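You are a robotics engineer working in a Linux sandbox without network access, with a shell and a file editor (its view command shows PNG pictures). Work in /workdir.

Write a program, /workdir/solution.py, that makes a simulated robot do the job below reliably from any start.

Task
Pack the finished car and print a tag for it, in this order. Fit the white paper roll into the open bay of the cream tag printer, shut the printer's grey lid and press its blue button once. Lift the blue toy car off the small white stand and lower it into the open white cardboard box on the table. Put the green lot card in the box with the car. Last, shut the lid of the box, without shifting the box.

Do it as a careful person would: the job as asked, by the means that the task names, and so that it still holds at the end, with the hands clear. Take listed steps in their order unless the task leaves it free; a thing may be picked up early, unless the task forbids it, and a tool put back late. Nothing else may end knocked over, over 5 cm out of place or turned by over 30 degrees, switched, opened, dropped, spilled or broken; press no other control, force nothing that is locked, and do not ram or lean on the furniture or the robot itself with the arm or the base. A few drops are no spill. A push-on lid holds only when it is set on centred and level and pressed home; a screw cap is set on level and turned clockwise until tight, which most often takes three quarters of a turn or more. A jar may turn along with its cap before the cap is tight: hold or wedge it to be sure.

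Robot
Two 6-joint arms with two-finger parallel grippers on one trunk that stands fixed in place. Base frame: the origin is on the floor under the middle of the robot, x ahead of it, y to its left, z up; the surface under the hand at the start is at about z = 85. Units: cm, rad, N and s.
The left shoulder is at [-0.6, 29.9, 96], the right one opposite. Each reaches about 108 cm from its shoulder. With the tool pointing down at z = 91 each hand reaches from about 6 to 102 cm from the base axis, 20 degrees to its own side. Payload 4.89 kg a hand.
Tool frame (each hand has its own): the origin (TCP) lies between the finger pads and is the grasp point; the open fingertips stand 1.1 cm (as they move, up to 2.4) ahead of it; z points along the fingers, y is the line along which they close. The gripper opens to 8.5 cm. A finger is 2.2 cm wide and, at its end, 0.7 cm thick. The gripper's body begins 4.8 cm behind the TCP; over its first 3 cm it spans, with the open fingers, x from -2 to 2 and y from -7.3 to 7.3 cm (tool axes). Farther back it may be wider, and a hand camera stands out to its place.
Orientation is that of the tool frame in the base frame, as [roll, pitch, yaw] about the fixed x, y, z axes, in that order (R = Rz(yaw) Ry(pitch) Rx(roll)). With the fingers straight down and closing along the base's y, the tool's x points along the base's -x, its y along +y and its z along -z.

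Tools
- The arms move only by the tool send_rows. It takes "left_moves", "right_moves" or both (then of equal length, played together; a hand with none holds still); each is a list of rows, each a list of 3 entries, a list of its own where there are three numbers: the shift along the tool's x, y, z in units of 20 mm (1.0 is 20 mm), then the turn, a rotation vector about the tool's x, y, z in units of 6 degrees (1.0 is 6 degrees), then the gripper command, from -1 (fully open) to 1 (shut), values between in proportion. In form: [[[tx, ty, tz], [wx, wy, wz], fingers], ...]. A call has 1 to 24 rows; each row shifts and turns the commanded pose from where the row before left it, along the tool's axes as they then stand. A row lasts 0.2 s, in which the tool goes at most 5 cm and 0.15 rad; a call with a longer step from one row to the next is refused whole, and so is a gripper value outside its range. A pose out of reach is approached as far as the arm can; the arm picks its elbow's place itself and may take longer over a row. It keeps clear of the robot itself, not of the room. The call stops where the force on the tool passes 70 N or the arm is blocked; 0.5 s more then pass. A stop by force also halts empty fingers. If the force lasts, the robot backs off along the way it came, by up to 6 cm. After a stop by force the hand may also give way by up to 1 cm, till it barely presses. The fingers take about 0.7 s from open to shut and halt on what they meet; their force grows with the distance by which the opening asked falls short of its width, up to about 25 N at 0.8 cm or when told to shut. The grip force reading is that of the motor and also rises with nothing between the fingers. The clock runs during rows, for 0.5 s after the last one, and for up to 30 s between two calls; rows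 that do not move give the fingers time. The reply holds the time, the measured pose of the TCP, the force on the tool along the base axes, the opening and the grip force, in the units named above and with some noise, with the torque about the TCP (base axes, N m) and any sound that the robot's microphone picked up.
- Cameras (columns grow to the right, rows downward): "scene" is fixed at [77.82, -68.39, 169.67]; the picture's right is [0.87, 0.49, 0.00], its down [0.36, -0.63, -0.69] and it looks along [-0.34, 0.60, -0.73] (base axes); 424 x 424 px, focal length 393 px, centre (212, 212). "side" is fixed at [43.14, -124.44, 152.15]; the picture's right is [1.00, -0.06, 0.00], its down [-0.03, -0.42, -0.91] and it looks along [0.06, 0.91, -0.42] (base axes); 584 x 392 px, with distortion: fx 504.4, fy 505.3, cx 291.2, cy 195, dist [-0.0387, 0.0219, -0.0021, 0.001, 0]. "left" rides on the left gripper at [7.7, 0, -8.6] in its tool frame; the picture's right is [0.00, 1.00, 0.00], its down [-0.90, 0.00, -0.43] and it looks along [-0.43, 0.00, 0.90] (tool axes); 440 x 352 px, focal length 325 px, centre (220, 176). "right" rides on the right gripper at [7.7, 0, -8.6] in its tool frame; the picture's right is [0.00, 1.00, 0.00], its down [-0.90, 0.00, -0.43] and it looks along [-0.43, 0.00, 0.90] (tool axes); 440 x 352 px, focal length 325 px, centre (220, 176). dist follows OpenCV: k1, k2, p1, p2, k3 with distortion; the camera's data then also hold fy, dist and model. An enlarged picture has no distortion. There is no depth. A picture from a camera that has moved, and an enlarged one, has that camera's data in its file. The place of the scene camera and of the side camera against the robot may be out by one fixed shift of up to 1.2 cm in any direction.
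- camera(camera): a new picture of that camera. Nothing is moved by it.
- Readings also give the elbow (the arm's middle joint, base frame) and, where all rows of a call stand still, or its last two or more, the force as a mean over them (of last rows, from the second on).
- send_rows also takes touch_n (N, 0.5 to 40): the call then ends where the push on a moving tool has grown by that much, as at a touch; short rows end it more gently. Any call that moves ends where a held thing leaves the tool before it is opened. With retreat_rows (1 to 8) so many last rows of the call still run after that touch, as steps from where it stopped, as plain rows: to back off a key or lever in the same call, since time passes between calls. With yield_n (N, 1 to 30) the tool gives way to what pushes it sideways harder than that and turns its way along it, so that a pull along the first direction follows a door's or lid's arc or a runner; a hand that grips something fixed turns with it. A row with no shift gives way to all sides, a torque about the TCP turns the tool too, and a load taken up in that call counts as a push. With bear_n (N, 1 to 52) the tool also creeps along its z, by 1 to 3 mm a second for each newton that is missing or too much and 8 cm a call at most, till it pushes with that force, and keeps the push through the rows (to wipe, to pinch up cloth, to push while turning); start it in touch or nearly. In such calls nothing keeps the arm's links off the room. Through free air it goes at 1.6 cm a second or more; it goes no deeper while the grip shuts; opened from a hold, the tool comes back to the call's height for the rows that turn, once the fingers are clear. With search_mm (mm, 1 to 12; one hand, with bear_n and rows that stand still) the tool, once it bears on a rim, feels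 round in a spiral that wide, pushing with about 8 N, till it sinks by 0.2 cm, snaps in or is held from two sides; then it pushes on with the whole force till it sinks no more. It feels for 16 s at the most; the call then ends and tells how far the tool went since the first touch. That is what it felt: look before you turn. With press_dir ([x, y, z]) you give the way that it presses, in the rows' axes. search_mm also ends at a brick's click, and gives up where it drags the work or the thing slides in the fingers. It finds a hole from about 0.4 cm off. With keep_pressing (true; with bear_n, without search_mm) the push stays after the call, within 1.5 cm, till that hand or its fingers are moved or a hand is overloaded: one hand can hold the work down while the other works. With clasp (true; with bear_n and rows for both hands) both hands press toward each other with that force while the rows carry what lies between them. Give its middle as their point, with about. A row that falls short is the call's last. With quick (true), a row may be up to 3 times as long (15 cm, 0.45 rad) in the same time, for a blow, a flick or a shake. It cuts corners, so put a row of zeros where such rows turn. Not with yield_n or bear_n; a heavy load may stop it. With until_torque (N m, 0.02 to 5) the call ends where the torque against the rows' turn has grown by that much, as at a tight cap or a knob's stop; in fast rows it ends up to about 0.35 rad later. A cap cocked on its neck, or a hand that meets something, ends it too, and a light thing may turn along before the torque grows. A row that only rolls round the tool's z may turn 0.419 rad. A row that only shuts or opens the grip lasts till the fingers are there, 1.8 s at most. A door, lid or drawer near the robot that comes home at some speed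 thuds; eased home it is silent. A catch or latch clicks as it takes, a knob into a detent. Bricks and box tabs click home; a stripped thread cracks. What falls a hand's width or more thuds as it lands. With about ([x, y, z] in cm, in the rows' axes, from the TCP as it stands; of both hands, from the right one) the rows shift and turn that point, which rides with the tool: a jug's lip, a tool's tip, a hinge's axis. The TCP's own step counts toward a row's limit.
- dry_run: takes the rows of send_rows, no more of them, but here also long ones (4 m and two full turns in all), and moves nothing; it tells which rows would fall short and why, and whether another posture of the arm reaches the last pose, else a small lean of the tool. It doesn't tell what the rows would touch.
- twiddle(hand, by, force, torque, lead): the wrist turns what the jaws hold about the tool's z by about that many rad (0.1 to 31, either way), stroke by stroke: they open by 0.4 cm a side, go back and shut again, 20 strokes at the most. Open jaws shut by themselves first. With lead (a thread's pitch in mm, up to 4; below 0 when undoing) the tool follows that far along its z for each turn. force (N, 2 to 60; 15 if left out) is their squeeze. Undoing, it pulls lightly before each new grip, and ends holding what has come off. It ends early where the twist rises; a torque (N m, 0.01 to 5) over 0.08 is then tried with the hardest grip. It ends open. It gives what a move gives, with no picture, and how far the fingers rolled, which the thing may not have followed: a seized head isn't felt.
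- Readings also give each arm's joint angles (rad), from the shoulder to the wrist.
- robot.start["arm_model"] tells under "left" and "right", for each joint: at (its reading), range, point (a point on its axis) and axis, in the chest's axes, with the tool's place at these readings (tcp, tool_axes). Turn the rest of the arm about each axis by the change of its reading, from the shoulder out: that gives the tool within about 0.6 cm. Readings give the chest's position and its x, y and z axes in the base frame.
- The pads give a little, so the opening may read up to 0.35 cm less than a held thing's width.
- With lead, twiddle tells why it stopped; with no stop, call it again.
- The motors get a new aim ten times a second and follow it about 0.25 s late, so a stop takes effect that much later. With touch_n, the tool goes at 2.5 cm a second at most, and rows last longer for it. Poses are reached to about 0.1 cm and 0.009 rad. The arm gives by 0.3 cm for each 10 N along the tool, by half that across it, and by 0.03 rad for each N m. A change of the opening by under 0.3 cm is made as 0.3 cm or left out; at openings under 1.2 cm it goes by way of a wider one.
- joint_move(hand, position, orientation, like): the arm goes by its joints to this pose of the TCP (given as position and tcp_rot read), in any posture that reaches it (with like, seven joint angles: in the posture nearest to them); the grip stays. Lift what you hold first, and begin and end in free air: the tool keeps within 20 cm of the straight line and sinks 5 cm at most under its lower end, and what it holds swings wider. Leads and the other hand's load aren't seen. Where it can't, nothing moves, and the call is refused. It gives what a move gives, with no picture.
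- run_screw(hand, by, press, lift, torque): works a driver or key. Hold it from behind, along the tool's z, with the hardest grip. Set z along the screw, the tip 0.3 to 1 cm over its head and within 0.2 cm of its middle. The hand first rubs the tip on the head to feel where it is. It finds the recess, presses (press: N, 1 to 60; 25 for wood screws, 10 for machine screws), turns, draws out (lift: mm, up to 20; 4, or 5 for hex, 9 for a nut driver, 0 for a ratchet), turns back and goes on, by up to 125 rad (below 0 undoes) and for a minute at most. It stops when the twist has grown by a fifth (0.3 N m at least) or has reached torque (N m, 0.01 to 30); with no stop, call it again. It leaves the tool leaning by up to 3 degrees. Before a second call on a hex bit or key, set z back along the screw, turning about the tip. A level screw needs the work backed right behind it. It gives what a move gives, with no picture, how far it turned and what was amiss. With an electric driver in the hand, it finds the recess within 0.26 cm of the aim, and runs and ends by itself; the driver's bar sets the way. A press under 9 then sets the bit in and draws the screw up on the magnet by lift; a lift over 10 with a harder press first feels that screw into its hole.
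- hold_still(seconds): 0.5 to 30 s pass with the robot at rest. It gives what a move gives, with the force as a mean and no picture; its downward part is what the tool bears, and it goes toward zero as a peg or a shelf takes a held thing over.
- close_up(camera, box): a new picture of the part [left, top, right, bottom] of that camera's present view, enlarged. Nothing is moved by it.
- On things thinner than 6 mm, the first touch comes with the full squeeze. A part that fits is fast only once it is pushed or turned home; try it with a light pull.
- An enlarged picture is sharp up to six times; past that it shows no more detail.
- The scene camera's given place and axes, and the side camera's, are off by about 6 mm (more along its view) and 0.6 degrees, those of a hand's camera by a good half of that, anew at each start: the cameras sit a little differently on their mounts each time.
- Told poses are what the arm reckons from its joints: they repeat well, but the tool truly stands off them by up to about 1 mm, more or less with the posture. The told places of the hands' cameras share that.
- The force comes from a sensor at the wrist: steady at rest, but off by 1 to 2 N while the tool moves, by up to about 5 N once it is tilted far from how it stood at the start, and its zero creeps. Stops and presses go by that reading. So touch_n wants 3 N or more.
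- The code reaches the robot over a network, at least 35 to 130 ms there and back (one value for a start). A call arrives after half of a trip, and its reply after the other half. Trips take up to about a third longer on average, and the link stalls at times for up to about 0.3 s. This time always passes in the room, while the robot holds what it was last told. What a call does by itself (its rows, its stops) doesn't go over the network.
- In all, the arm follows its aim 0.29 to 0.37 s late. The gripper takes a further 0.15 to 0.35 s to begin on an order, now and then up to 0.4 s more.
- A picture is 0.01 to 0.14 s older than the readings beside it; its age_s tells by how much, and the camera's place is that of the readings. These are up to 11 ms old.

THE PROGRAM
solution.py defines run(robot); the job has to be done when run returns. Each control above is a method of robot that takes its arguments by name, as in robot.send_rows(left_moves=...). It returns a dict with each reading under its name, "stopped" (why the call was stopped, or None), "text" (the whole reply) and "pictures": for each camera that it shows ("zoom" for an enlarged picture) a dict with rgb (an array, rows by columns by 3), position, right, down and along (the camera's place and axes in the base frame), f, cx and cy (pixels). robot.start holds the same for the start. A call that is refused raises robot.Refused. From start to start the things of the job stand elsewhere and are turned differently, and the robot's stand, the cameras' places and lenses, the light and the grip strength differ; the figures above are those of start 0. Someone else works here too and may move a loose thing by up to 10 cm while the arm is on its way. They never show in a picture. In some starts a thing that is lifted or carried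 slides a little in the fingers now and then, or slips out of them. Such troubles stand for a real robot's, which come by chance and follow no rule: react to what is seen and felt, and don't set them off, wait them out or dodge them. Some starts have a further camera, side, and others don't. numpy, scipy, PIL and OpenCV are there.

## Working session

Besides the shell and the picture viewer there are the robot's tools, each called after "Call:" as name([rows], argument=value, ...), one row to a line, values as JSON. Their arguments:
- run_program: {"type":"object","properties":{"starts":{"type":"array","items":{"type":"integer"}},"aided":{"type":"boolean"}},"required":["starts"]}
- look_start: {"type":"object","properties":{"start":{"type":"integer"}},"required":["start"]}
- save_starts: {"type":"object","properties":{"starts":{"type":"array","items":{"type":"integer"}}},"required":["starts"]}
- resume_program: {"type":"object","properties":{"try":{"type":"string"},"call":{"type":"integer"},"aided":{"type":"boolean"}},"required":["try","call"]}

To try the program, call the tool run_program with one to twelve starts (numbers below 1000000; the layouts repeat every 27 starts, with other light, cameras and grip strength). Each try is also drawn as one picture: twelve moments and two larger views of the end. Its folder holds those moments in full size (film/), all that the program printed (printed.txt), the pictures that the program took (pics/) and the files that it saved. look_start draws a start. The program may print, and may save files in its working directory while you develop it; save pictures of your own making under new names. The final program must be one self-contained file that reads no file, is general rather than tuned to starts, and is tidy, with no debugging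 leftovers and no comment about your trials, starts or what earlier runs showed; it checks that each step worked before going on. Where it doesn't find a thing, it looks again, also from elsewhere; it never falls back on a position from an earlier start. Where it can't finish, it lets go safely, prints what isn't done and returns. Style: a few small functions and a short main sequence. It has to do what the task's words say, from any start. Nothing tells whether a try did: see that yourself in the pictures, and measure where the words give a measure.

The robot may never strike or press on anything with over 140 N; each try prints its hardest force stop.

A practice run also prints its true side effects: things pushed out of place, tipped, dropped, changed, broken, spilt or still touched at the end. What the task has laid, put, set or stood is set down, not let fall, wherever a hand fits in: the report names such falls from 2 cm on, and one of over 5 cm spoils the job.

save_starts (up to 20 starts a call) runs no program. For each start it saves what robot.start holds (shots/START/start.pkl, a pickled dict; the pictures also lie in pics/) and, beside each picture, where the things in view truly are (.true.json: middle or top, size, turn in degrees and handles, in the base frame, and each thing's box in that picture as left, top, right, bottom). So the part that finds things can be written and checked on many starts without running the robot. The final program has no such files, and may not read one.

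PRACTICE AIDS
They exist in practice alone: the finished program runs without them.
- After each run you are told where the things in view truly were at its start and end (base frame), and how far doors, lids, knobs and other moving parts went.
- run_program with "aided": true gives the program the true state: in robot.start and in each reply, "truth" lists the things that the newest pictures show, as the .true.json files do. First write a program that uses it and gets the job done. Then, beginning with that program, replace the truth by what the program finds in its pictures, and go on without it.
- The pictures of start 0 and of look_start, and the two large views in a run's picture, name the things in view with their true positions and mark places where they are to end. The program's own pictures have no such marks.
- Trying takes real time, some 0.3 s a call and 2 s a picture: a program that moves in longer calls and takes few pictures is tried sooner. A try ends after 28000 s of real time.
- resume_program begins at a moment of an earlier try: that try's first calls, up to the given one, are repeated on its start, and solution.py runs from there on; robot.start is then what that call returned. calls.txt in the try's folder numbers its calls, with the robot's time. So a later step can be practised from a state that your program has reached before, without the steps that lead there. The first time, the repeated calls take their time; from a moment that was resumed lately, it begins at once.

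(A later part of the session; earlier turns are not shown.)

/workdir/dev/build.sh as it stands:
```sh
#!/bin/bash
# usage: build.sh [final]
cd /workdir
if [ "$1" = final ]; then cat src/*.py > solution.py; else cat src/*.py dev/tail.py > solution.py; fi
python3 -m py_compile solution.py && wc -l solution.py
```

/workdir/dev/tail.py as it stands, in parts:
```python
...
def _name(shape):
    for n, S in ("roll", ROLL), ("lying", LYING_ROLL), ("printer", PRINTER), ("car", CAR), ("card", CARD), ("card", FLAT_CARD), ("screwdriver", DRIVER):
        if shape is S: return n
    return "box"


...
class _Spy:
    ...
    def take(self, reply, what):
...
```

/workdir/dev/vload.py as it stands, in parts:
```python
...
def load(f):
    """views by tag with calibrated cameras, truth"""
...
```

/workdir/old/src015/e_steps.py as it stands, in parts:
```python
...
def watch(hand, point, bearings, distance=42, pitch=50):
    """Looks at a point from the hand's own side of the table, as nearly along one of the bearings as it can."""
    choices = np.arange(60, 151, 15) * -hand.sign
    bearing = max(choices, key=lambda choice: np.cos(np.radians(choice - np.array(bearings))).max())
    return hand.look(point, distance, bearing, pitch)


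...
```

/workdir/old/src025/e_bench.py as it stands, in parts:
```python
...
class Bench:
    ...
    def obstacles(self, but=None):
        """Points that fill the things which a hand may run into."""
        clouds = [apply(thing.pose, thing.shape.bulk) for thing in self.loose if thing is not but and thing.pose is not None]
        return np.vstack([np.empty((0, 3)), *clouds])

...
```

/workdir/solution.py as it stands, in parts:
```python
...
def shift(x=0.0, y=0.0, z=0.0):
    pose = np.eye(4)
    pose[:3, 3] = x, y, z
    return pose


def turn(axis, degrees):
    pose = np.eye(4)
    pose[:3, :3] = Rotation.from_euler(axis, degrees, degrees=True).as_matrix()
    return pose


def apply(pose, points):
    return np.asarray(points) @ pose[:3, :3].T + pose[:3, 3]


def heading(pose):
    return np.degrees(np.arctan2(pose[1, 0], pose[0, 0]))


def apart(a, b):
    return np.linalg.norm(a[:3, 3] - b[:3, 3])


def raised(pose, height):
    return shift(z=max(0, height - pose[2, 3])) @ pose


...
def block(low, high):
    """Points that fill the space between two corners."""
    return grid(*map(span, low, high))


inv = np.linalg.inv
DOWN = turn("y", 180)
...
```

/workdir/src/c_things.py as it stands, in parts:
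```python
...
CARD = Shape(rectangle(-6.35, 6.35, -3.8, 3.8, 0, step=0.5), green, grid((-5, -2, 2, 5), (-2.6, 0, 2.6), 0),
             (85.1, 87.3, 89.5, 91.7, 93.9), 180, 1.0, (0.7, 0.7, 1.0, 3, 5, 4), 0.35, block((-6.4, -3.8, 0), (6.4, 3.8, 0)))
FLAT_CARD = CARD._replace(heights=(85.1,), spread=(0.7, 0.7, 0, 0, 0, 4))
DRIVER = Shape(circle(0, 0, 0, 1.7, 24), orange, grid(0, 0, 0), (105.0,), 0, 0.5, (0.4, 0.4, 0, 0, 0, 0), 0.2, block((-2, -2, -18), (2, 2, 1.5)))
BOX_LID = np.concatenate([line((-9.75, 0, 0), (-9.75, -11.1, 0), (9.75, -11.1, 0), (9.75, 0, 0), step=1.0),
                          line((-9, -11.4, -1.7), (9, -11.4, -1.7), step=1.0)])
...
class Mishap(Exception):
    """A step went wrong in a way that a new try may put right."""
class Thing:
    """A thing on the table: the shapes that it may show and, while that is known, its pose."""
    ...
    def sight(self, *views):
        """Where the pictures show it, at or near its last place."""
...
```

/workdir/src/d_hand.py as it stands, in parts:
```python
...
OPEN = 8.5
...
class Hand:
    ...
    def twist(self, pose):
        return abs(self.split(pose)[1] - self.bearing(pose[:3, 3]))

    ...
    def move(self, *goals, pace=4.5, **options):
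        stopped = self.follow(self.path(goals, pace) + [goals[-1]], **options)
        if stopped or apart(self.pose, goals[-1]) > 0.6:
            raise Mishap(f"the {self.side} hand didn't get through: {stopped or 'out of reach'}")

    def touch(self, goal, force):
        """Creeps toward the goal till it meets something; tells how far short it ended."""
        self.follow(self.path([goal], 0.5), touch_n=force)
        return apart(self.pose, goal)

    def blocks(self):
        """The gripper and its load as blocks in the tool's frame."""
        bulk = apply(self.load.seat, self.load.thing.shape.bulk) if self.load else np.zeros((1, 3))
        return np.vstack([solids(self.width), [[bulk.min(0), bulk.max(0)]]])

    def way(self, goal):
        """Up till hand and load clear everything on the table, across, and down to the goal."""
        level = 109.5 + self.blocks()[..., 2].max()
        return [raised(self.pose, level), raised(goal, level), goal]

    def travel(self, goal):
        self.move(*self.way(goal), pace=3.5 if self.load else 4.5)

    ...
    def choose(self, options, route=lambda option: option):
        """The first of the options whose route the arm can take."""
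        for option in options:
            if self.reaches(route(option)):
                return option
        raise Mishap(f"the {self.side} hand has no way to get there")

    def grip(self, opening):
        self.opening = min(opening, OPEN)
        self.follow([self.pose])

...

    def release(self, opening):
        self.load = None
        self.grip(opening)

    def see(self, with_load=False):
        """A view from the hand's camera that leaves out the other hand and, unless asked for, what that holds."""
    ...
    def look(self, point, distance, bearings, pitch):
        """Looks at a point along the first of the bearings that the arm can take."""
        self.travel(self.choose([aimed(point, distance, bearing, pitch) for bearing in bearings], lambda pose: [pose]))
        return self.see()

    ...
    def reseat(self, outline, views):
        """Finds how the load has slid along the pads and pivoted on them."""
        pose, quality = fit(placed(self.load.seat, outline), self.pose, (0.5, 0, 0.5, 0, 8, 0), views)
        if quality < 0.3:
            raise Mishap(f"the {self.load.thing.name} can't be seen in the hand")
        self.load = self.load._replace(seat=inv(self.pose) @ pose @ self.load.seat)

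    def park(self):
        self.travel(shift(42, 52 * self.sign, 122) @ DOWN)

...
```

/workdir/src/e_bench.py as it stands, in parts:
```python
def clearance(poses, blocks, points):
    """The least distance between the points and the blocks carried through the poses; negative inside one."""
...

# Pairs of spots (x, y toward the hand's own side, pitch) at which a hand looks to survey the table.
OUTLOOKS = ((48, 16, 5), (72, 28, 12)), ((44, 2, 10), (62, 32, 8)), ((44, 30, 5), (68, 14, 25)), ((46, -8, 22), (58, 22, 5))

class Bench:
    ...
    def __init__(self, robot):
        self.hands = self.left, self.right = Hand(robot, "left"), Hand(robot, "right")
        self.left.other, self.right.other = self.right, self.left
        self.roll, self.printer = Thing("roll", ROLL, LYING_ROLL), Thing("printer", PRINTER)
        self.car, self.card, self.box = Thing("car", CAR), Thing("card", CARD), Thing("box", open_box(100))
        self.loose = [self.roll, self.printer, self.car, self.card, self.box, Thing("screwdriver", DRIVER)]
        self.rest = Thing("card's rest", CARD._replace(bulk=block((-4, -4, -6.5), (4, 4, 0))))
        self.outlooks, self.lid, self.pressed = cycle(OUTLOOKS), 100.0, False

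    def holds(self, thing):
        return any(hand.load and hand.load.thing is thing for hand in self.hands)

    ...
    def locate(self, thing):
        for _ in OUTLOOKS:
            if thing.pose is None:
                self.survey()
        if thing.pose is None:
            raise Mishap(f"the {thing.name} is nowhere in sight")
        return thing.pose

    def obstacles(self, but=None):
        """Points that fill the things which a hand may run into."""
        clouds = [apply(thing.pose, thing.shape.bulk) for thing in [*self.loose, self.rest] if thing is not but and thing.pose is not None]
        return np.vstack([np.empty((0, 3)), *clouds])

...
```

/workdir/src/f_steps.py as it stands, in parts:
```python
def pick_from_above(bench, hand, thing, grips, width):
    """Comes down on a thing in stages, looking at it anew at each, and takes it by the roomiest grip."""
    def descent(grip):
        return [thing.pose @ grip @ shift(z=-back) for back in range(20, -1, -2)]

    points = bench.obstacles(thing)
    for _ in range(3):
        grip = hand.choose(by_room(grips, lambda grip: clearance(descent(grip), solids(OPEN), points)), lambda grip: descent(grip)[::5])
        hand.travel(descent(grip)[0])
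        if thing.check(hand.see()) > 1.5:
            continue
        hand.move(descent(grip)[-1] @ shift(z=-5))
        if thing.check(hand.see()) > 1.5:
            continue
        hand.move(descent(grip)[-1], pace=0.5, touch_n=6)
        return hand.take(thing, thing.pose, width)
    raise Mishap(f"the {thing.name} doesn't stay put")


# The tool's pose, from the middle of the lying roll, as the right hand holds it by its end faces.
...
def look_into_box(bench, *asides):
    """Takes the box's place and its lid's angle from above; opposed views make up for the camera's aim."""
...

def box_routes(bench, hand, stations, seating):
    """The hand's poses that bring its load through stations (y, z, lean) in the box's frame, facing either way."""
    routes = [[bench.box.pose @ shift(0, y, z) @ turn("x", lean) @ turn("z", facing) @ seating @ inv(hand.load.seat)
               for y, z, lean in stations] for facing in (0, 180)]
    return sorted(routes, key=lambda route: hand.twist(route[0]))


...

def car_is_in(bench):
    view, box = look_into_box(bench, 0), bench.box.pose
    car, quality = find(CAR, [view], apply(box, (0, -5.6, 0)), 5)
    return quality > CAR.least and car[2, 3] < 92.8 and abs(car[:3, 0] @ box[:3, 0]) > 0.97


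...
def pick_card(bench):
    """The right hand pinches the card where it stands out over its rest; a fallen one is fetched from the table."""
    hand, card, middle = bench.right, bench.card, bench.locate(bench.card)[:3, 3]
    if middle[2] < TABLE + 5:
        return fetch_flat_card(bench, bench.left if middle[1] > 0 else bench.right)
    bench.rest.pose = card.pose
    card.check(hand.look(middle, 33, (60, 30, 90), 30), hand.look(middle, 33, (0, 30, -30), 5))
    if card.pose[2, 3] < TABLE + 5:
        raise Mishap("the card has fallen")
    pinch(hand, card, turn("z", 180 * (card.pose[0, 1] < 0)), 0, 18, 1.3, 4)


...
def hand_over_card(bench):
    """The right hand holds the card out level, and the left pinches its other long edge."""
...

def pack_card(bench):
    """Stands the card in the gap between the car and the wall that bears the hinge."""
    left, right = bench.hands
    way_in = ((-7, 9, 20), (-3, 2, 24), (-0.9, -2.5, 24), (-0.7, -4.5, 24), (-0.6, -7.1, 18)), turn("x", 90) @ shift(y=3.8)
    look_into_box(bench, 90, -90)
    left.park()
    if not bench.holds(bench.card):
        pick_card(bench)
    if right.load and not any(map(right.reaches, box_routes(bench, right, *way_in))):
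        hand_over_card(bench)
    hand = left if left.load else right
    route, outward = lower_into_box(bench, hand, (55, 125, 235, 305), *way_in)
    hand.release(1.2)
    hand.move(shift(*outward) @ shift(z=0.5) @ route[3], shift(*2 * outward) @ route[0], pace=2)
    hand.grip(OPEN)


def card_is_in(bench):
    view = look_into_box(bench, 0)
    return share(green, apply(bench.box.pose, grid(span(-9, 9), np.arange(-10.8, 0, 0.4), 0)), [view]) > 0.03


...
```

```bash
cd /workdir && cp -r src old/src033 && python3 - <<'E'
import re
def sub(f,a,b,n=1):
    s=open(f).read(); assert s.count(a)>=1,(f,a); open(f,'w').write(s.replace(a,b) if n==0 else s.replace(a,b,n))
sub('src/c_things.py','''FLAT_CARD = CARD._replace(heights=(85.1,), spread=(0.7, 0.7, 0, 0, 0, 4))
''','''FLAT_CARD = CARD._replace(heights=(85.1,), spread=(0.7, 0.7, 0, 0, 0, 4))
CARD_REST = CARD._replace(bulk=block((-4, -4, -6.5), (4, 4, -1)))
''')
sub('src/e_bench.py','''# Pairs of spots (x, y toward the hand's own side, pitch) at which a hand looks to survey the table.
OUTLOOKS = ((48, 16, 5), (72, 28, 12)), ((44, 2, 10), (62, 32, 8)), ((44, 30, 5), (68, 14, 25)), ((46, -8, 22), (58, 22, 5))''',
'''# Sets of spots (x, y toward the hand's own side, pitch) at which a hand looks to survey the table.
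OUTLOOKS = (((48, 16, 5), (46, 38, 5), (72, 28, 12)), ((44, 2, 10), (42, 26, 0), (62, 32, 8)),
            ((40, 12, 0), (44, 32, 5), (68, 14, 25)), ((46, -8, 22), (58, 22, 5), (50, 44, 15)))''')
sub('src/e_bench.py','''        self.loose = [self.roll, self.printer, self.car, self.card, self.box, Thing("screwdriver", DRIVER)]
        self.rest = Thing("card's rest", CARD._replace(bulk=block((-4, -4, -6.5), (4, 4, 0))))
''','''        self.loose = [self.roll, self.printer, self.car, self.card, self.box, Thing("card's rest", CARD_REST), Thing("screwdriver", DRIVER)]
''')
sub('src/e_bench.py','for thing in [*self.loose, self.rest] if','for thing in self.loose if')
sub('src/f_steps.py','''    bench.rest.pose = card.pose
''','')
sub('src/f_steps.py','''        return hand.take(thing, thing.pose, width)
    raise Mishap(f"the {thing.name} doesn't stay put")
''','''        hand.take(thing, thing.pose, width)
        return hand.ease_off(points)
    raise Mishap(f"the {thing.name} doesn't stay put")
''')
sub('src/d_hand.py','''    def release(self, opening):''','''    def ease_off(self, points):
        """Lifts the load just off its place, and a little aside if it would graze a neighbour on its way up."""
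        def room(pose):
            return min(clearance([shift(z=up) @ pose for up in range(7)], self.blocks(), points), 1)

        self.move(max([shift(x, y, 0.5) @ self.pose for x, y in ((0, 0), (1.5, 0), (0, 1.5), (-1.5, 0), (0, -1.5))], key=room), pace=0.5)

    def release(self, opening):''')
s=open('src/f_steps.py').read()
a=s.index('def box_routes'); b=s.index('def car_is_in')
s=s[:a]+'''# How a thing goes into the box: its pose at a station, the stations (y, z, lean) in the box's frame on its way in and on
# the hand's way out, the opening that lets it go, and the slants to the box from which the other hand can watch.
Passage = namedtuple("Passage", "seating way_in way_out opening slants")
CAR_PASSAGE = Passage(shift(x=1.85), [(-8, 20.5, 10), (-7.1, 8, 10), (-6.9, 6.5, 10), (-6.9, 1.5, 10), (-6.3, -0.5, 3), (-6.3, -3.1, 3)],
                      [(-6.6, 1.5, 3), (-8.4, 2.5, 10), (-8, 20.5, 10)], 6.4, (35, 145))
CARD_PASSAGE = Passage(turn("x", 90) @ shift(y=3.8), [(-7, 9, 20), (-3, 2, 24), (-0.9, -2.5, 24), (-0.7, -4.5, 24), (-0.6, -7.1, 18)],
                       [(-1.7, -4, 24), (-5, 2, 24), (-7, 9, 20)], 1.2, (55, 125, 235, 305))


def box_routes(bench, hand, passage):
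    """The hand's poses at the stations of a passage, with its load facing either way."""
    routes = [[bench.box.pose @ shift(0, y, z) @ turn("x", lean) @ turn("z", facing) @ passage.seating @ inv(hand.load.seat)
               for y, z, lean in passage.way_in + passage.way_out] for facing in (0, 180)]
    return sorted(routes, key=lambda route: hand.twist(route[0]))


def lower_into_box(bench, hand, passage):
    """Lowers a hand's load into the box and lets it go, while the other hand watches from the side."""
    watcher, box, bottom = hand.other, bench.box.pose, len(passage.way_in) - 1
    bearings = sorted(hand.sign * np.arange(45, 151, 15), key=lambda bearing: -np.cos(np.radians(bearing - heading(box) - passage.slants)).max())
    hand.travel(hand.choose(box_routes(bench, hand, passage))[0])
    watcher.look(apply(box, (0, -4, 4)), 44, bearings, 50)
    hand.reseat(hand.load.thing.shape.outline, [hand.see(), watcher.see(with_load=True)])
    route = hand.choose(box_routes(bench, hand, passage))
    for station in route[:2]:
        hand.move(station, pace=2)
        if apart(box, bench.box.sight(watcher.see())) > 1.3:
            raise Mishap("the box has moved")
    hand.move(*route[2:bottom], pace=0.5, touch_n=5)
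    if hand.touch(route[bottom], 3) > 2:
        raise Mishap(f"the {hand.load.thing.name} doesn't go into the box")
    hand.release(passage.opening)
    hand.move(*route[bottom + 1:], pace=2)
    hand.grip(OPEN)


def pack_car(bench):
    hand = bench.left
    bench.locate(bench.car)
    look_into_box(bench, -90, 90)
    pick_from_above(bench, hand, bench.car, [shift(-0.6, 0, 0.5) @ turn("z", yaw) @ DOWN for yaw in (0, 180)], 5.65)
    hand.move(raised(hand.pose, 116), pace=2.5)
    lower_into_box(bench, hand, CAR_PASSAGE)


'''+s[b:]
a=s.index('def pack_card'); b=s.index('def card_is_in')
s=s[:a]+'''def pack_card(bench):
    """Stands the card in the gap between the car and the wall that bears the hinge."""
    left, right = bench.hands
    look_into_box(bench, 90, -90)
    left.park()
    if not bench.holds(bench.card):
        pick_card(bench)
    if right.load and not any(map(right.reaches, box_routes(bench, right, CARD_PASSAGE))):
        hand_over_card(bench)
    lower_into_box(bench, left if left.load else right, CARD_PASSAGE)


'''+s[b:]
open('src/f_steps.py','w').write(s)
sub('dev/tail.py','("card", FLAT_CARD),','("card", FLAT_CARD), ("card", CARD_REST),')
E
dev/build.sh && python3 -c "
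import ast;ast.parse(open('/workdir/solution.py').read())" && grep -n "def reaches" -A5 src/d_hand.py
```

```text
1154 solution.py
111:    def reaches(self, route):
112-        poses = self.path(self.way(route[0]) + route[1:], 30)
113-        poses = poses[::-(len(poses) // 24 + 1)][::-1]
114-        return "every row is in reach" in self.robot.dry_run(**{self.side + "_moves": self.rows(poses)})["text"]
115-
116-    def choose(self, options, route=lambda option: option):
```

Call:
run_program(starts=[23,25,0,1,2,3,4,5,6,7], aided=true)

```text
start 23: the program ran to its end; ended at 635 s after 320 calls; force stops 0; side effects: tape measure was pushed out of place; picture: runs/034_start23/film.png
truly, at the start (base frame, cm): tag roll middle [37.8, -28.0, 88.0], turned -61.0 degrees; printer roll bay top [84.4, -25.5, 86.4], turned -90.0 degrees; printer lid middle [89.1, -25.5, 98.4], turned to 80.0 degrees (shut 0.0, open 105.0); print button middle [77.5, -28.9, 93.5], slid to -0.0 (shut 0.0, open 0.3); toy car middle [58.7, 34.2, 91.5], turned -35.0 degrees; toy box middle [41.7, 10.5, 89.3], turned -95.0 degrees; lot card middle [38.9, -37.0, 91.7], turned -90.0 degrees; box lid middle [48.3, 9.9, 99.8], turned to 100.0 degrees (shut 0.0, open 150.0); direction switch middle [61.5, -11.5, 103.9], slid to -0.5 (shut -0.5, open 0.5); cordless screwdriver middle [63.5, -11.5, 97.5], turned -90.0 degrees; tape measure middle [39.0, -37.0, 88.3], turned -90.0 degrees; start button middle [61.9, 6.5, 88.7], slid to -0.0 (shut 0.0, open 0.3); car roof middle [56.0, 16.4, 85.3], turned -80.0 degrees; bonnet screw middle [56.8, 31.5, 92.3], turned -35.0 degrees; spare wheel middle [55.7, -25.3, 86.0], turned -47.0 degrees; stop button middle [61.9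, 0.5, 88.7], slid to -0.0 (shut 0.0, open 0.3)
truly, at the end (base frame, cm): tag roll middle [84.5, -25.5, 89.3], turned 0.0 degrees; printer lid middle [85.1, -25.5, 93.9], turned to -0.0 degrees (shut 0.0, open 105.0); print button middle [77.5, -28.9, 93.5], slid to -0.0 (shut 0.0, open 0.3); toy car middle [41.1, 10.5, 88.9], turned 174.0 degrees; toy box middle [41.5, 10.5, 89.3], turned -96.0 degrees; lot card middle [45.3, 10.2, 88.9], turned -96.0 degrees; box lid middle [40.9, 10.6, 93.6], turned to -0.0 degrees (shut 0.0, open 150.0); bench scale tare button middle [54.9, -54.0, 86.9], slid to -0.0 (shut 0.0, open 0.2); tape measure middle [37.9, -29.5, 88.3], turned -11.0 degrees; bench scale middle [63.5, -48.5, 85.9], turned -90.0 degrees
truly, parts that move: printer lid turns from 0 (shut) to 105 (open) degrees: 80 at the start, -0 to 80 on the way, -0 at the end; print button slides from 0 (shut) to 3 (open) mm: -0 at the start, -0 to 2.4 on the way, -0 at the end; box lid turns from 0 (shut) to 150 (open) degrees: 100 at the start, -0 to 100.9 on the way, -0 at the end; direction switch slides from -5 (shut) to 5 (open) mm: -5 at the start, -5 to -5 on the way, -5 at the end; start button slides from 0 (shut) to 3 (open) mm: -0 at the start, -0 to -0 on the way, -0 at the end; stop button slides from 0 (shut) to 3 (open) mm: -0 at the start, -0 to -0 on the way, -0 at the end; front right wheel turns from 0 (shut) to 360 (open) degrees: 0 at the start, 0 to 0.1 on the way, 0.1 at the end; front left wheel turns from 0 (shut) to 360 (open) degrees: 0 at the start, 0 to 0.1 on the way, 0.1 at the end
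162 Trouble: the card is no longer in sight
320 All done.

start 25: the program ran to its end; ended at 373 s after 187 calls; force stops 0; side effects: none; picture: runs/034_start25/film.png
truly, at the start (base frame, cm): tag roll middle [42.5, -9.9, 88.0], turned -11.0 degrees; printer lid middle [89.1, -20.5, 98.4], turned to 80.0 degrees (shut 0.0, open 105.0); print button middle [77.5, -23.9, 93.5], slid to -0.0 (shut 0.0, open 0.3); toy car middle [58.7, 39.2, 91.5], turned -35.0 degrees; toy box middle [42.0, 28.8, 89.3], turned -80.0 degrees; lot card middle [38.9, -32.0, 91.7], turned -90.0 degrees; box lid middle [48.5, 30.0, 99.8], turned to 100.0 degrees (shut 0.0, open 150.0); direction switch middle [61.5, -6.5, 103.9], slid to -0.5 (shut -0.5, open 0.5); cordless screwdriver middle [63.5, -6.5, 97.5], turned -90.0 degrees; bonnet screw middle [56.8, 36.5, 92.3], turned -35.0 degrees; car roof middle [59.7, 40.6, 94.1], turned -35.0 degrees; roof screw middle [60.1, 41.2, 94.2], turned -35.0 degrees; front right wheel middle [52.9, 37.3, 89.7], turned to 0.0 degrees (shut 0.0, open 360.0); front left wheel middle [58.9, 33.1, 89.7], turned to 0.0 degrees (shut 0.0, open 360.0); spare wheel middle [55.7, -20.3, 86.0], turned -47.0 degrees; tape measure middle [39.0, -32.0, 88.3], turned -90.0 degrees
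truly, at the end (base frame, cm): tag roll middle [84.2, -20.6, 89.3], turned -2.0 degrees; printer lid middle [85.1, -20.5, 93.9], turned to -0.0 degrees (shut 0.0, open 105.0); print button middle [77.5, -23.9, 93.5], slid to -0.0 (shut 0.0, open 0.3); toy car middle [41.6, 28.8, 88.9], turned 11.0 degrees; toy box middle [41.9, 28.8, 89.3], turned -80.0 degrees; lot card middle [45.7, 29.6, 89.0], turned 101.0 degrees; box lid middle [41.3, 28.7, 93.6], turned to -0.0 degrees (shut 0.0, open 150.0); roof screw middle [41.2, 31.1, 91.6], turned 11.0 degrees; car roof middle [41.3, 30.5, 91.5], turned 11.0 degrees; bench scale tare button middle [54.9, -49.0, 86.9], slid to -0.0 (shut 0.0, open 0.2); tape measure middle [39.0, -32.0, 88.3], turned -90.0 degrees; rear right wheel middle [37.0, 33.1, 87.1], turned to -6.5 degrees (shut 0.0, open 360.0); bench scale middle [63.5, -43.5, 85.9], turned -90.0 degrees
truly, parts that move: printer lid turns from 0 (shut) to 105 (open) degrees: 80 at the start, -0 to 80 on the way, -0 at the end; print button slides from 0 (shut) to 3 (open) mm: -0 at the start, -0 to 2.4 on the way, -0 at the end; box lid turns from 0 (shut) to 150 (open) degrees: 100 at the start, -0 to 100.5 on the way, -0 at the end; direction switch slides from -5 (shut) to 5 (open) mm: -5 at the start, -5 to -5 on the way, -5 at the end; front right wheel turns from 0 (shut) to 360 (open) degrees: 0 at the start, 0 to 0.1 on the way, 0.1 at the end; front left wheel turns from 0 (shut) to 360 (open) degrees: 0 at the start, 0 to 0.2 on the way, 0.2 at the end; rear right wheel turns from 0 (shut) to 360 (open) degrees: 0 at the start, -6.5 to 0 on the way, -6.5 at the end; rear left wheel turns from 0 (shut) to 360 (open) degrees: 0 at the start, 0 to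 0.2 on the way, 0.2 at the end
187 All done.

start 0: the program ran to its end; ended at 369 s after 184 calls; force stops 0; side effects: none; picture: runs/034_start0/film.png
truly, at the start (base frame, cm): tag roll middle [44.0, -15.0, 88.0], turned -42.0 degrees; printer roll bay top [84.4, -25.5, 86.4], turned -90.0 degrees; printer lid middle [89.1, -25.5, 98.4], turned to 80.0 degrees (shut 0.0, open 105.0); print button middle [77.5, -28.9, 93.5], slid to -0.0 (shut 0.0, open 0.3); toy car middle [58.7, 34.2, 91.5], turned -35.0 degrees; toy box middle [36.6, 1.7, 89.3], turned -81.0 degrees; lot card middle [39.0, -37.0, 91.7], turned -90.0 degrees; box lid middle [43.1, 2.7, 99.8], turned to 100.0 degrees (shut 0.0, open 150.0); direction switch middle [61.6, -11.5, 103.9], slid to -0.5 (shut -0.5, open 0.5); cordless screwdriver middle [63.5, -11.5, 97.5], turned -90.0 degrees; tape measure middle [39.0, -37.0, 88.3], turned -90.0 degrees; spare wheel middle [55.7, -25.3, 86.0], turned -47.0 degrees; parts tray middle [57.5, -24.5, 86.8], turned -88.0 degrees; spare wheel middle [55.8, -21.5, 86.0], turned -82.0 degrees; spare wheel middle [59.1, -27.2, 86.0], turned -71.0 degrees; spare wheel middle [59.3, -23.1, 86.0], turned -58.0 degrees
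truly, at the end (base frame, cm): tag roll middle [84.3, -25.4, 89.2], turned 0.0 degrees; printer lid middle [85.1, -25.5, 93.9], turned to -0.0 degrees (shut 0.0, open 105.0); print button middle [77.5, -28.9, 93.5], slid to -0.0 (shut 0.0, open 0.3); toy car middle [36.0, 1.6, 88.9], turned -172.0 degrees; toy box middle [36.5, 1.7, 89.3], turned -82.0 degrees; lot card middle [40.1, 2.2, 88.9], turned 98.0 degrees; box lid middle [35.9, 1.6, 93.6], turned to -0.0 degrees (shut 0.0, open 150.0); tape measure middle [39.0, -37.0, 88.3], turned -90.0 degrees; bench scale tare button middle [54.9, -54.0, 86.9], slid to -0.0 (shut 0.0, open 0.2); bench scale middle [63.5, -48.5, 85.9], turned -90.0 degrees
truly, parts that move: printer lid turns from 0 (shut) to 105 (open) degrees: 80 at the start, -0 to 80 on the way, -0 at the end; print button slides from 0 (shut) to 3 (open) mm: -0 at the start, -0 to 2.4 on the way, -0 at the end; box lid turns from 0 (shut) to 150 (open) degrees: 100 at the start, -0 to 100.6 on the way, -0 at the end; direction switch slides from -5 (shut) to 5 (open) mm: -5 at the start, -5 to -5 on the way, -5 at the end; rear left wheel turns from 0 (shut) to 360 (open) degrees: 0 at the start, -2.7 to 0 on the way, -2.7 at the end; front left wheel turns from 0 (shut) to 360 (open) degrees: 0 at the start, -0.5 to 0.3 on the way, -0.5 at the end; bench scale tare button slides from 0 (shut) to 2 (open) mm: -0 at the start, -0 to -0 on the way, -0 at the end; lamp switch turns from -12 (shut) to 12 (open) degrees: -12 at the start, -12 to -12 on the way, -12 at the end
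184 All done.

start 1: the program ran to its end; ended at 381 s after 180 calls; force stops 0; side effects: none; picture: runs/034_start1/film.png
truly, at the start (base frame, cm): tag roll middle [36.9, -9.1, 88.0], turned 146.0 degrees; printer lid middle [89.1, -25.5, 98.4], turned to 80.0 degrees (shut 0.0, open 105.0); print button middle [77.5, -28.9, 93.5], slid to -0.0 (shut 0.0, open 0.3); toy car middle [58.7, 34.2, 91.5], turned -35.0 degrees; toy box middle [37.0, 11.1, 89.3], turned -1.0 degrees; lot card middle [38.9, -37.0, 91.7], turned -90.0 degrees; box lid middle [37.1, 17.7, 99.8], turned to 100.0 degrees (shut 0.0, open 150.0); direction switch middle [61.5, -11.5, 103.9], slid to -0.5 (shut -0.5, open 0.5); bonnet screw middle [56.8, 31.5, 92.3], turned -35.0 degrees; front left wheel middle [58.9, 28.1, 89.7], turned to 0.0 degrees (shut 0.0, open 360.0); front right wheel middle [52.9, 32.3, 89.7], turned to 0.0 degrees (shut 0.0, open 360.0); car roof middle [56.0, 16.4, 85.3], turned -80.0 degrees; car roof middle [59.7, 35.6, 94.1], turned -35.0 degrees; start button middle [61.9, 6.5, 88.7], slid to -0.0 (shut 0.0, open 0.3); roof screw middle [60.1, 36.2, 94.2], turned -35.0 degrees; cordless screwdriver middle [63.5, -11.5, 97.5], turned -90.0 degrees
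truly, at the end (base frame, cm): tag roll middle [84.5, -25.5, 89.2], turned 178.0 degrees; printer lid middle [85.1, -25.5, 93.9], turned to -0.0 degrees (shut 0.0, open 105.0); print button middle [77.5, -28.9, 93.5], slid to -0.0 (shut 0.0, open 0.3); toy car middle [37.0, 10.3, 88.9], turned -93.0 degrees; toy box middle [37.0, 10.8, 89.3], turned -1.0 degrees; lot card middle [37.1, 14.5, 88.9], turned -2.0 degrees; box lid middle [37.0, 10.3, 93.6], turned to -0.0 degrees (shut 0.0, open 150.0); tape measure middle [39.0, -37.0, 88.3], turned -90.0 degrees; bench scale tare button middle [54.9, -54.0, 86.9], slid to -0.0 (shut 0.0, open 0.2); bench scale middle [63.5, -48.5, 85.9], turned -90.0 degrees
truly, parts that move: printer lid turns from 0 (shut) to 105 (open) degrees: 80 at the start, -0 to 80 on the way, -0 at the end; print button slides from 0 (shut) to 3 (open) mm: -0 at the start, -0 to 2.4 on the way, -0 at the end; box lid turns from 0 (shut) to 150 (open) degrees: 100 at the start, -0 to 100.8 on the way, -0 at the end; direction switch slides from -5 (shut) to 5 (open) mm: -5 at the start, -5 to -5 on the way, -5 at the end; front left wheel turns from 0 (shut) to 360 (open) degrees: 0 at the start, 0 to 2.6 on the way, 2.6 at the end; front right wheel turns from 0 (shut) to 360 (open) degrees: 0 at the start, 0 to 0.5 on the way, 0.5 at the end; start button slides from 0 (shut) to 3 (open) mm: -0 at the start, -0 to -0 on the way, -0 at the end; rear right wheel turns from 0 (shut) to 360 (open) degrees: 0 at the start, 0 to 0 on the way, 0 at the end
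180 All done.

start 2: the program ran to its end; ended at 369 s after 181 calls; force stops 0; side effects: none; picture: runs/034_start2/film.png
truly, at the start (base frame, cm): tag roll middle [45.8, -23.6, 88.0], turned -66.0 degrees; printer lid middle [94.1, -30.5, 98.4], turned to 80.0 degrees (shut 0.0, open 105.0); print button middle [82.5, -33.9, 93.5], slid to -0.0 (shut 0.0, open 0.3); toy car middle [63.7, 29.2, 91.5], turned -35.0 degrees; toy box middle [41.8, -1.9, 89.3], turned 177.0 degrees; lot card middle [44.0, -42.0, 91.7], turned -90.0 degrees; box lid middle [41.5, -8.5, 99.8], turned to 100.0 degrees (shut 0.0, open 150.0); tape measure middle [44.0, -42.0, 88.3], turned -90.0 degrees; cordless screwdriver middle [68.5, -16.5, 97.5], turned -90.0 degrees; spare wheel middle [60.7, -30.3, 86.0], turned -47.0 degrees; spare wheel middle [60.8, -26.5, 86.0], turned -82.0 degrees; parts tray middle [62.5, -29.5, 86.8], turned -88.0 degrees; spare wheel middle [64.1, -32.2, 86.0], turned -71.0 degrees; front right wheel middle [57.9, 27.3, 89.7], turned to 0.0 degrees (shut 0.0, open 360.0); spare wheel middle [64.3, -28.1, 86.0], turned -58.0 degrees; car roof middle [61.0, 11.5, 85.3], turned -80.0 degrees
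truly, at the end (base frame, cm): tag roll middle [89.7, -30.4, 89.2], turned 0.0 degrees; printer lid middle [90.1, -30.5, 93.9], turned to -0.0 degrees (shut 0.0, open 105.0); print button middle [82.5, -33.9, 93.5], slid to -0.0 (shut 0.0, open 0.3); toy car middle [41.4, -1.2, 88.9], turned -92.0 degrees; toy box middle [41.9, -1.7, 89.3], turned 178.0 degrees; lot card middle [41.7, -5.5, 88.9], turned -2.0 degrees; box lid middle [41.9, -1.2, 93.6], turned to -0.0 degrees (shut 0.0, open 150.0); tape measure middle [44.0, -42.0, 88.3], turned -90.0 degrees; bench scale tare button middle [59.9, -59.0, 86.9], slid to -0.0 (shut 0.0, open 0.2); bench scale middle [68.5, -53.5, 85.9], turned -90.0 degrees; car roof middle [48.2, 86.1, 93.3], turned -90.0 degrees
truly, parts that move: printer lid turns from 0 (shut) to 105 (open) degrees: 80 at the start, -0 to 80 on the way, -0 at the end; print button slides from 0 (shut) to 3 (open) mm: -0 at the start, -0 to 2.4 on the way, -0 at the end; box lid turns from 0 (shut) to 150 (open) degrees: 100 at the start, -0 to 101.1 on the way, -0 at the end; front right wheel turns from 0 (shut) to 360 (open) degrees: 0 at the start, 0 to 11.4 on the way, 11.4 at the end; rear left wheel turns from 0 (shut) to 360 (open) degrees: 0 at the start, 0 to 1 on the way, 1 at the end; front left wheel turns from 0 (shut) to 360 (open) degrees: 0 at the start, 0 to 1 on the way, 1 at the end; rear right wheel turns from 0 (shut) to 360 (open) degrees: 0 at the start, -0.4 to 0.3 on the way, 0.3 at the end; direction switch slides from -5 (shut) to 5 (open) mm: -5 at the start, -5 to -5 on the way, -5 at the end
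181 All done.

start 3: the program ran to its end; ended at 374 s after 188 calls; force stops 0; side effects: none; picture: runs/034_start3/film.png
truly, at the start (base frame, cm): tag roll middle [47.9, -18.2, 88.0], turned 16.0 degrees; printer lid middle [89.1, -20.5, 98.4], turned to 80.0 degrees (shut 0.0, open 105.0); print button middle [77.5, -23.9, 93.5], slid to -0.0 (shut 0.0, open 0.3); toy car middle [58.7, 39.2, 91.5], turned -35.0 degrees; toy box middle [38.6, 8.6, 89.3], turned -14.0 degrees; lot card middle [38.9, -32.0, 91.7], turned -90.0 degrees; box lid middle [40.2, 15.0, 99.8], turned to 100.0 degrees (shut 0.0, open 150.0); direction switch middle [61.5, -6.5, 103.9], slid to -0.5 (shut -0.5, open 0.5); cordless screwdriver middle [63.5, -6.5, 97.5], turned -90.0 degrees; start button middle [61.9, 11.5, 88.7], slid to -0.0 (shut 0.0, open 0.3); bonnet screw middle [56.8, 36.5, 92.3], turned -35.0 degrees; stop button middle [61.9, 5.5, 88.7], slid to -0.0 (shut 0.0, open 0.3); car roof middle [56.0, 21.4, 85.3], turned -80.0 degrees; tape measure middle [39.0, -32.0, 88.3], turned -90.0 degrees; front left wheel middle [58.9, 33.1, 89.7], turned to 0.0 degrees (shut 0.0, open 360.0); front right wheel middle [52.9, 37.3, 89.7], turned to 0.0 degrees (shut 0.0, open 360.0)
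truly, at the end (base frame, cm): tag roll middle [84.0, -20.4, 89.3], turned 0.0 degrees; printer lid middle [85.1, -20.5, 93.9], turned to -0.0 degrees (shut 0.0, open 105.0); print button middle [77.5, -23.9, 93.5], slid to -0.0 (shut 0.0, open 0.3); toy car middle [38.9, 8.0, 88.9], turned -104.0 degrees; toy box middle [38.6, 8.5, 89.3], turned -14.0 degrees; lot card middle [39.6, 12.2, 89.0], turned -14.0 degrees; box lid middle [38.5, 7.9, 93.6], turned to -0.0 degrees (shut 0.0, open 150.0); bench scale tare button middle [54.9, -49.0, 86.9], slid to -0.0 (shut 0.0, open 0.2); tape measure middle [39.0, -32.0, 88.3], turned -90.0 degrees; bench scale middle [63.5, -43.5, 85.9], turned -90.0 degrees
truly, parts that move: printer lid turns from 0 (shut) to 105 (open) degrees: 80 at the start, -0 to 80 on the way, -0 at the end; print button slides from 0 (shut) to 3 (open) mm: -0 at the start, -0 to 2.4 on the way, -0 at the end; box lid turns from 0 (shut) to 150 (open) degrees: 100 at the start, -0 to 100.4 on the way, -0 at the end; direction switch slides from -5 (shut) to 5 (open) mm: -5 at the start, -5 to -5 on the way, -5 at the end; start button slides from 0 (shut) to 3 (open) mm: -0 at the start, -0 to -0 on the way, -0 at the end; stop button slides from 0 (shut) to 3 (open) mm: -0 at the start, -0 to -0 on the way, -0 at the end; front left wheel turns from 0 (shut) to 360 (open) degrees: 0 at the start, 0 to 10.8 on the way, 10.8 at the end; front right wheel turns from 0 (shut) to 360 (open) degrees: 0 at the start, 0 to 0.1 on the way, 0.1 at the end
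188 All done.

start 4: the program ran to its end; ended at 375 s after 184 calls; force stops 0; side effects: none; picture: runs/034_start4/film.png
truly, at the start (base frame, cm): tag roll middle [46.9, -21.1, 88.0], turned 140.0 degrees; printer lid middle [89.1, -25.5, 98.4], turned to 80.0 degrees (shut 0.0, open 105.0); print button middle [77.5, -28.9, 93.5], slid to -0.0 (shut 0.0, open 0.3); toy car middle [58.7, 34.2, 91.5], turned -35.0 degrees; toy box middle [48.0, 3.7, 89.3], turned 171.0 degrees; lot card middle [39.0, -37.0, 91.7], turned -90.0 degrees; box lid middle [46.9, -2.8, 99.8], turned to 100.0 degrees (shut 0.0, open 150.0); cordless screwdriver middle [63.5, -11.5, 97.5], turned -90.0 degrees; tape measure middle [39.0, -37.0, 88.3], turned -90.0 degrees; spare wheel middle [59.1, -27.2, 86.0], turned -71.0 degrees; spare wheel middle [55.7, -25.3, 86.0], turned -47.0 degrees; parts tray middle [57.5, -24.5, 86.8], turned -88.0 degrees; spare wheel middle [59.3, -23.1, 86.0], turned -58.0 degrees; spare wheel middle [55.8, -21.5, 86.0], turned -82.0 degrees; bench scale tare button middle [54.9, -54.0, 86.9], slid to -0.0 (shut 0.0, open 0.2); bench scale middle [63.5, -48.5, 85.9], turned -90.0 degrees
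truly, at the end (base frame, cm): tag roll middle [84.7, -25.4, 89.2], turned 180.0 degrees; printer lid middle [85.1, -25.5, 93.9], turned to -0.0 degrees (shut 0.0, open 105.0); print button middle [77.5, -28.9, 93.5], slid to -0.0 (shut 0.0, open 0.3); toy car middle [48.1, 4.5, 88.9], turned -99.0 degrees; toy box middle [48.1, 3.9, 89.3], turned 171.0 degrees; lot card middle [47.6, 0.2, 88.9], turned -9.0 degrees; box lid middle [48.2, 4.5, 93.6], turned to -0.0 degrees (shut 0.0, open 150.0); tape measure middle [39.0, -37.0, 88.3], turned -90.0 degrees; bench scale tare button middle [54.9, -54.0, 86.9], slid to -0.0 (shut 0.0, open 0.2); bench scale middle [63.5, -48.5, 85.9], turned -90.0 degrees
truly, parts that move: printer lid turns from 0 (shut) to 105 (open) degrees: 80 at the start, -0 to 80 on the way, -0 at the end; print button slides from 0 (shut) to 3 (open) mm: -0 at the start, -0 to 2.4 on the way, -0 at the end; box lid turns from 0 (shut) to 150 (open) degrees: 100 at the start, -0 to 100.7 on the way, -0 at the end; bench scale tare button slides from 0 (shut) to 2 (open) mm: -0 at the start, -0 to -0 on the way, -0 at the end; rear right wheel turns from 0 (shut) to 360 (open) degrees: 0 at the start, -1 to 1.7 on the way, 1.7 at the end; front right wheel turns from 0 (shut) to 360 (open) degrees: 0 at the start, -0.1 to 5.7 on the way, 5.7 at the end; rear left wheel turns from 0 (shut) to 360 (open) degrees: 0 at the start, -0.1 to 0.8 on the way, 0.8 at the end; front left wheel turns from 0 (shut) to 360 (open) degrees: 0 at the start, -0.1 to 1 on the way, 0.9 at the end
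184 All done.

start 5: the program ran to its end; ended at 387 s after 189 calls; force stops 0; side effects: none; picture: runs/034_start5/film.png
truly, at the start (base frame, cm): tag roll middle [49.1, -25.5, 88.0], turned -140.0 degrees; printer roll bay top [89.4, -25.5, 86.4], turned -90.0 degrees; printer lid middle [94.1, -25.5, 98.4], turned to 80.0 degrees (shut 0.0, open 105.0); print button middle [82.5, -28.9, 93.5], slid to -0.0 (shut 0.0, open 0.3); toy car middle [63.7, 34.2, 91.5], turned -35.0 degrees; toy box middle [46.9, -5.5, 89.3], turned -87.0 degrees; lot card middle [43.9, -37.0, 91.7], turned -90.0 degrees; box lid middle [53.5, -5.2, 99.8], turned to 100.0 degrees (shut 0.0, open 150.0); direction switch middle [66.5, -11.5, 103.9], slid to -0.5 (shut -0.5, open 0.5); tape measure middle [44.0, -37.0, 88.3], turned -90.0 degrees; cordless screwdriver middle [68.5, -11.5, 97.5], turned -90.0 degrees; spare wheel middle [60.7, -25.3, 86.0], turned -47.0 degrees; parts tray middle [62.5, -24.5, 86.8], turned -88.0 degrees; spare wheel middle [64.1, -27.2, 86.0], turned -71.0 degrees; spare wheel middle [60.8, -21.5, 86.0], turned -82.0 degrees; spare wheel middle [64.3, -23.1, 86.0], turned -58.0 degrees
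truly, at the end (base frame, cm): tag roll middle [89.6, -25.7, 89.2], turned -180.0 degrees; printer lid middle [90.1, -25.5, 93.9], turned to -0.0 degrees (shut 0.0, open 105.0); print button middle [82.5, -28.9, 93.5], slid to -0.0 (shut 0.0, open 0.3); toy car middle [46.2, -5.6, 88.9], turned -178.0 degrees; toy box middle [46.7, -5.5, 89.3], turned -88.0 degrees; lot card middle [50.5, -5.4, 88.9], turned 92.0 degrees; box lid middle [46.1, -5.6, 93.6], turned to -0.0 degrees (shut 0.0, open 150.0); tape measure middle [44.0, -37.0, 88.3], turned -90.0 degrees; bench scale tare button middle [59.9, -54.0, 86.9], slid to -0.0 (shut 0.0, open 0.2); bench scale middle [68.5, -48.5, 85.9], turned -90.0 degrees
truly, parts that move: printer lid turns from 0 (shut) to 105 (open) degrees: 80 at the start, -0 to 80 on the way, -0 at the end; print button slides from 0 (shut) to 3 (open) mm: -0 at the start, -0 to 2.4 on the way, -0 at the end; box lid turns from 0 (shut) to 150 (open) degrees: 100 at the start, -0 to 100.5 on the way, -0 at the end; direction switch slides from -5 (shut) to 5 (open) mm: -5 at the start, -5 to -5 on the way, -5 at the end; bench scale tare button slides from 0 (shut) to 2 (open) mm: -0 at the start, -0 to -0 on the way, -0 at the end; lamp switch turns from -12 (shut) to 12 (open) degrees: -12 at the start, -12 to -12 on the way, -12 at the end; top drawer slides from 0 (shut) to 380 (open) mm: 0 at the start, 0 to 0 on the way, 0 at the end; stop button slides from 0 (shut) to 3 (open) mm: -0 at the start, -0 to -0 on the way, -0 at the end
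189 All done.

start 6: the program ran to its end; ended at 379 s after 186 calls; force stops 0; side effects: none; picture: runs/034_start6/film.png
truly, at the start (base frame, cm): tag roll middle [50.1, -13.1, 88.0], turned 118.0 degrees; printer lid middle [94.1, -20.5, 98.4], turned to 80.0 degrees (shut 0.0, open 105.0); print button middle [82.5, -23.9, 93.5], slid to -0.0 (shut 0.0, open 0.3); toy car middle [63.7, 39.2, 91.5], turned -35.0 degrees; toy box middle [43.6, 7.7, 89.3], turned 110.0 degrees; lot card middle [44.0, -32.0, 91.7], turned -90.0 degrees; box lid middle [37.4, 5.4, 99.8], turned to 100.0 degrees (shut 0.0, open 150.0); direction switch middle [66.6, -6.5, 103.9], slid to -0.5 (shut -0.5, open 0.5); tape measure middle [44.0, -32.0, 88.3], turned -90.0 degrees
truly, at the end (base frame, cm): tag roll middle [89.4, -20.5, 89.2], turned 180.0 degrees; printer lid middle [90.1, -20.5, 93.9], turned to -0.0 degrees (shut 0.0, open 105.0); print button middle [82.5, -23.9, 93.5], slid to -0.0 (shut 0.0, open 0.3); toy car middle [44.5, 7.8, 88.9], turned -159.0 degrees; toy box middle [43.9, 7.8, 89.3], turned 111.0 degrees; lot card middle [40.3, 6.7, 88.9], turned 111.0 degrees; box lid middle [44.4, 8.0, 93.6], turned to -0.0 degrees (shut 0.0, open 150.0); tape measure middle [44.0, -32.0, 88.3], turned -90.0 degrees; bench scale tare button middle [59.9, -49.0, 86.9], slid to -0.0 (shut 0.0, open 0.2)
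truly, parts that move: printer lid turns from 0 (shut) to 105 (open) degrees: 80 at the start, -0 to 80 on the way, -0 at the end; print button slides from 0 (shut) to 3 (open) mm: -0 at the start, -0 to 2.4 on the way, -0 at the end; box lid turns from 0 (shut) to 150 (open) degrees: 100 at the start, -0 to 101.5 on the way, -0 at the end; direction switch slides from -5 (shut) to 5 (open) mm: -5 at the start, -5 to -5 on the way, -5 at the end; front left wheel turns from 0 (shut) to 360 (open) degrees: 0 at the start, 0 to 0.4 on the way, 0.4 at the end; front right wheel turns from 0 (shut) to 360 (open) degrees: 0 at the start, 0 to 6.6 on the way, 6.6 at the end; rear right wheel turns from 0 (shut) to 360 (open) degrees: 0 at the start, -1.5 to 0 on the way, -1 at the end; rear left wheel turns from 0 (shut) to 360 (open) degrees: 0 at the start, 0 to 0.4 on the way, 0.4 at the end
186 All done.

start 7: the program ran to its end; ended at 392 s after 185 calls; force stops 0; side effects: none; picture: runs/034_start7/film.png
truly, at the start (base frame, cm): tag roll middle [40.2, -6.4, 88.0], turned -14.0 degrees; printer lid middle [89.1, -25.5, 98.4], turned to 80.0 degrees (shut 0.0, open 105.0); print button middle [77.5, -28.9, 93.5], slid to -0.0 (shut 0.0, open 0.3); toy car middle [58.7, 34.2, 91.5], turned -35.0 degrees; toy box middle [44.4, 10.7, 89.3], turned 92.0 degrees; lot card middle [39.0, -37.0, 91.7], turned -90.0 degrees; box lid middle [37.8, 10.5, 99.8], turned to 100.0 degrees (shut 0.0, open 150.0); direction switch middle [61.6, -11.5, 103.9], slid to -0.5 (shut -0.5, open 0.5); bonnet screw middle [56.8, 31.5, 92.3], turned -35.0 degrees; car roof middle [59.7, 35.6, 94.1], turned -35.0 degrees; cordless screwdriver middle [63.5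, -11.5, 97.5], turned -90.0 degrees; roof screw middle [60.1, 36.2, 94.2], turned -35.0 degrees; front right wheel middle [52.9, 32.3, 89.7], turned to 0.0 degrees (shut 0.0, open 360.0); tape measure middle [39.0, -37.0, 88.3], turned -90.0 degrees; spare wheel middle [55.7, -25.3, 86.0], turned -47.0 degrees; parts tray middle [57.5, -24.5, 86.8], turned -88.0 degrees
truly, at the end (base frame, cm): tag roll middle [84.3, -25.5, 89.2], turned 1.0 degrees; printer lid middle [85.1, -25.5, 93.9], turned to -0.0 degrees (shut 0.0, open 105.0); print button middle [77.5, -28.9, 93.5], slid to -0.0 (shut 0.0, open 0.3); toy car middle [45.1, 10.6, 88.9], turned -178.0 degrees; toy box middle [44.7, 10.7, 89.3], turned 92.0 degrees; lot card middle [40.9, 10.4, 89.0], turned 92.0 degrees; box lid middle [45.2, 10.7, 93.6], turned to -0.0 degrees (shut 0.0, open 150.0); tape measure middle [39.0, -37.0, 88.3], turned -90.0 degrees; bench scale tare button middle [54.9, -54.0, 86.9], slid to -0.0 (shut 0.0, open 0.2); bench scale middle [63.5, -48.5, 85.9], turned -90.0 degrees
truly, parts that move: printer lid turns from 0 (shut) to 105 (open) degrees: 80 at the start, -0 to 80 on the way, -0 at the end; print button slides from 0 (shut) to 3 (open) mm: -0 at the start, -0 to 2.4 on the way, -0 at the end; box lid turns from 0 (shut) to 150 (open) degrees: 100 at the start, -0 to 101 on the way, -0 at the end; direction switch slides from -5 (shut) to 5 (open) mm: -5 at the start, -5 to -5 on the way, -5 at the end; front right wheel turns from 0 (shut) to 360 (open) degrees: 0 at the start, 0 to 1.5 on the way, 1.1 at the end; rear right wheel turns from 0 (shut) to 360 (open) degrees: 0 at the start, -0.7 to 0 on the way, -0.6 at the end; rear left wheel turns from 0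 (shut) to 360 (open) degrees: 0 at the start, -0.1 to 0 on the way, -0 at the end; front left wheel turns from 0 (shut) to 360 (open) degrees: 0 at the start, -0.1 to 0 on the way, -0 at the end
185 All done.
```

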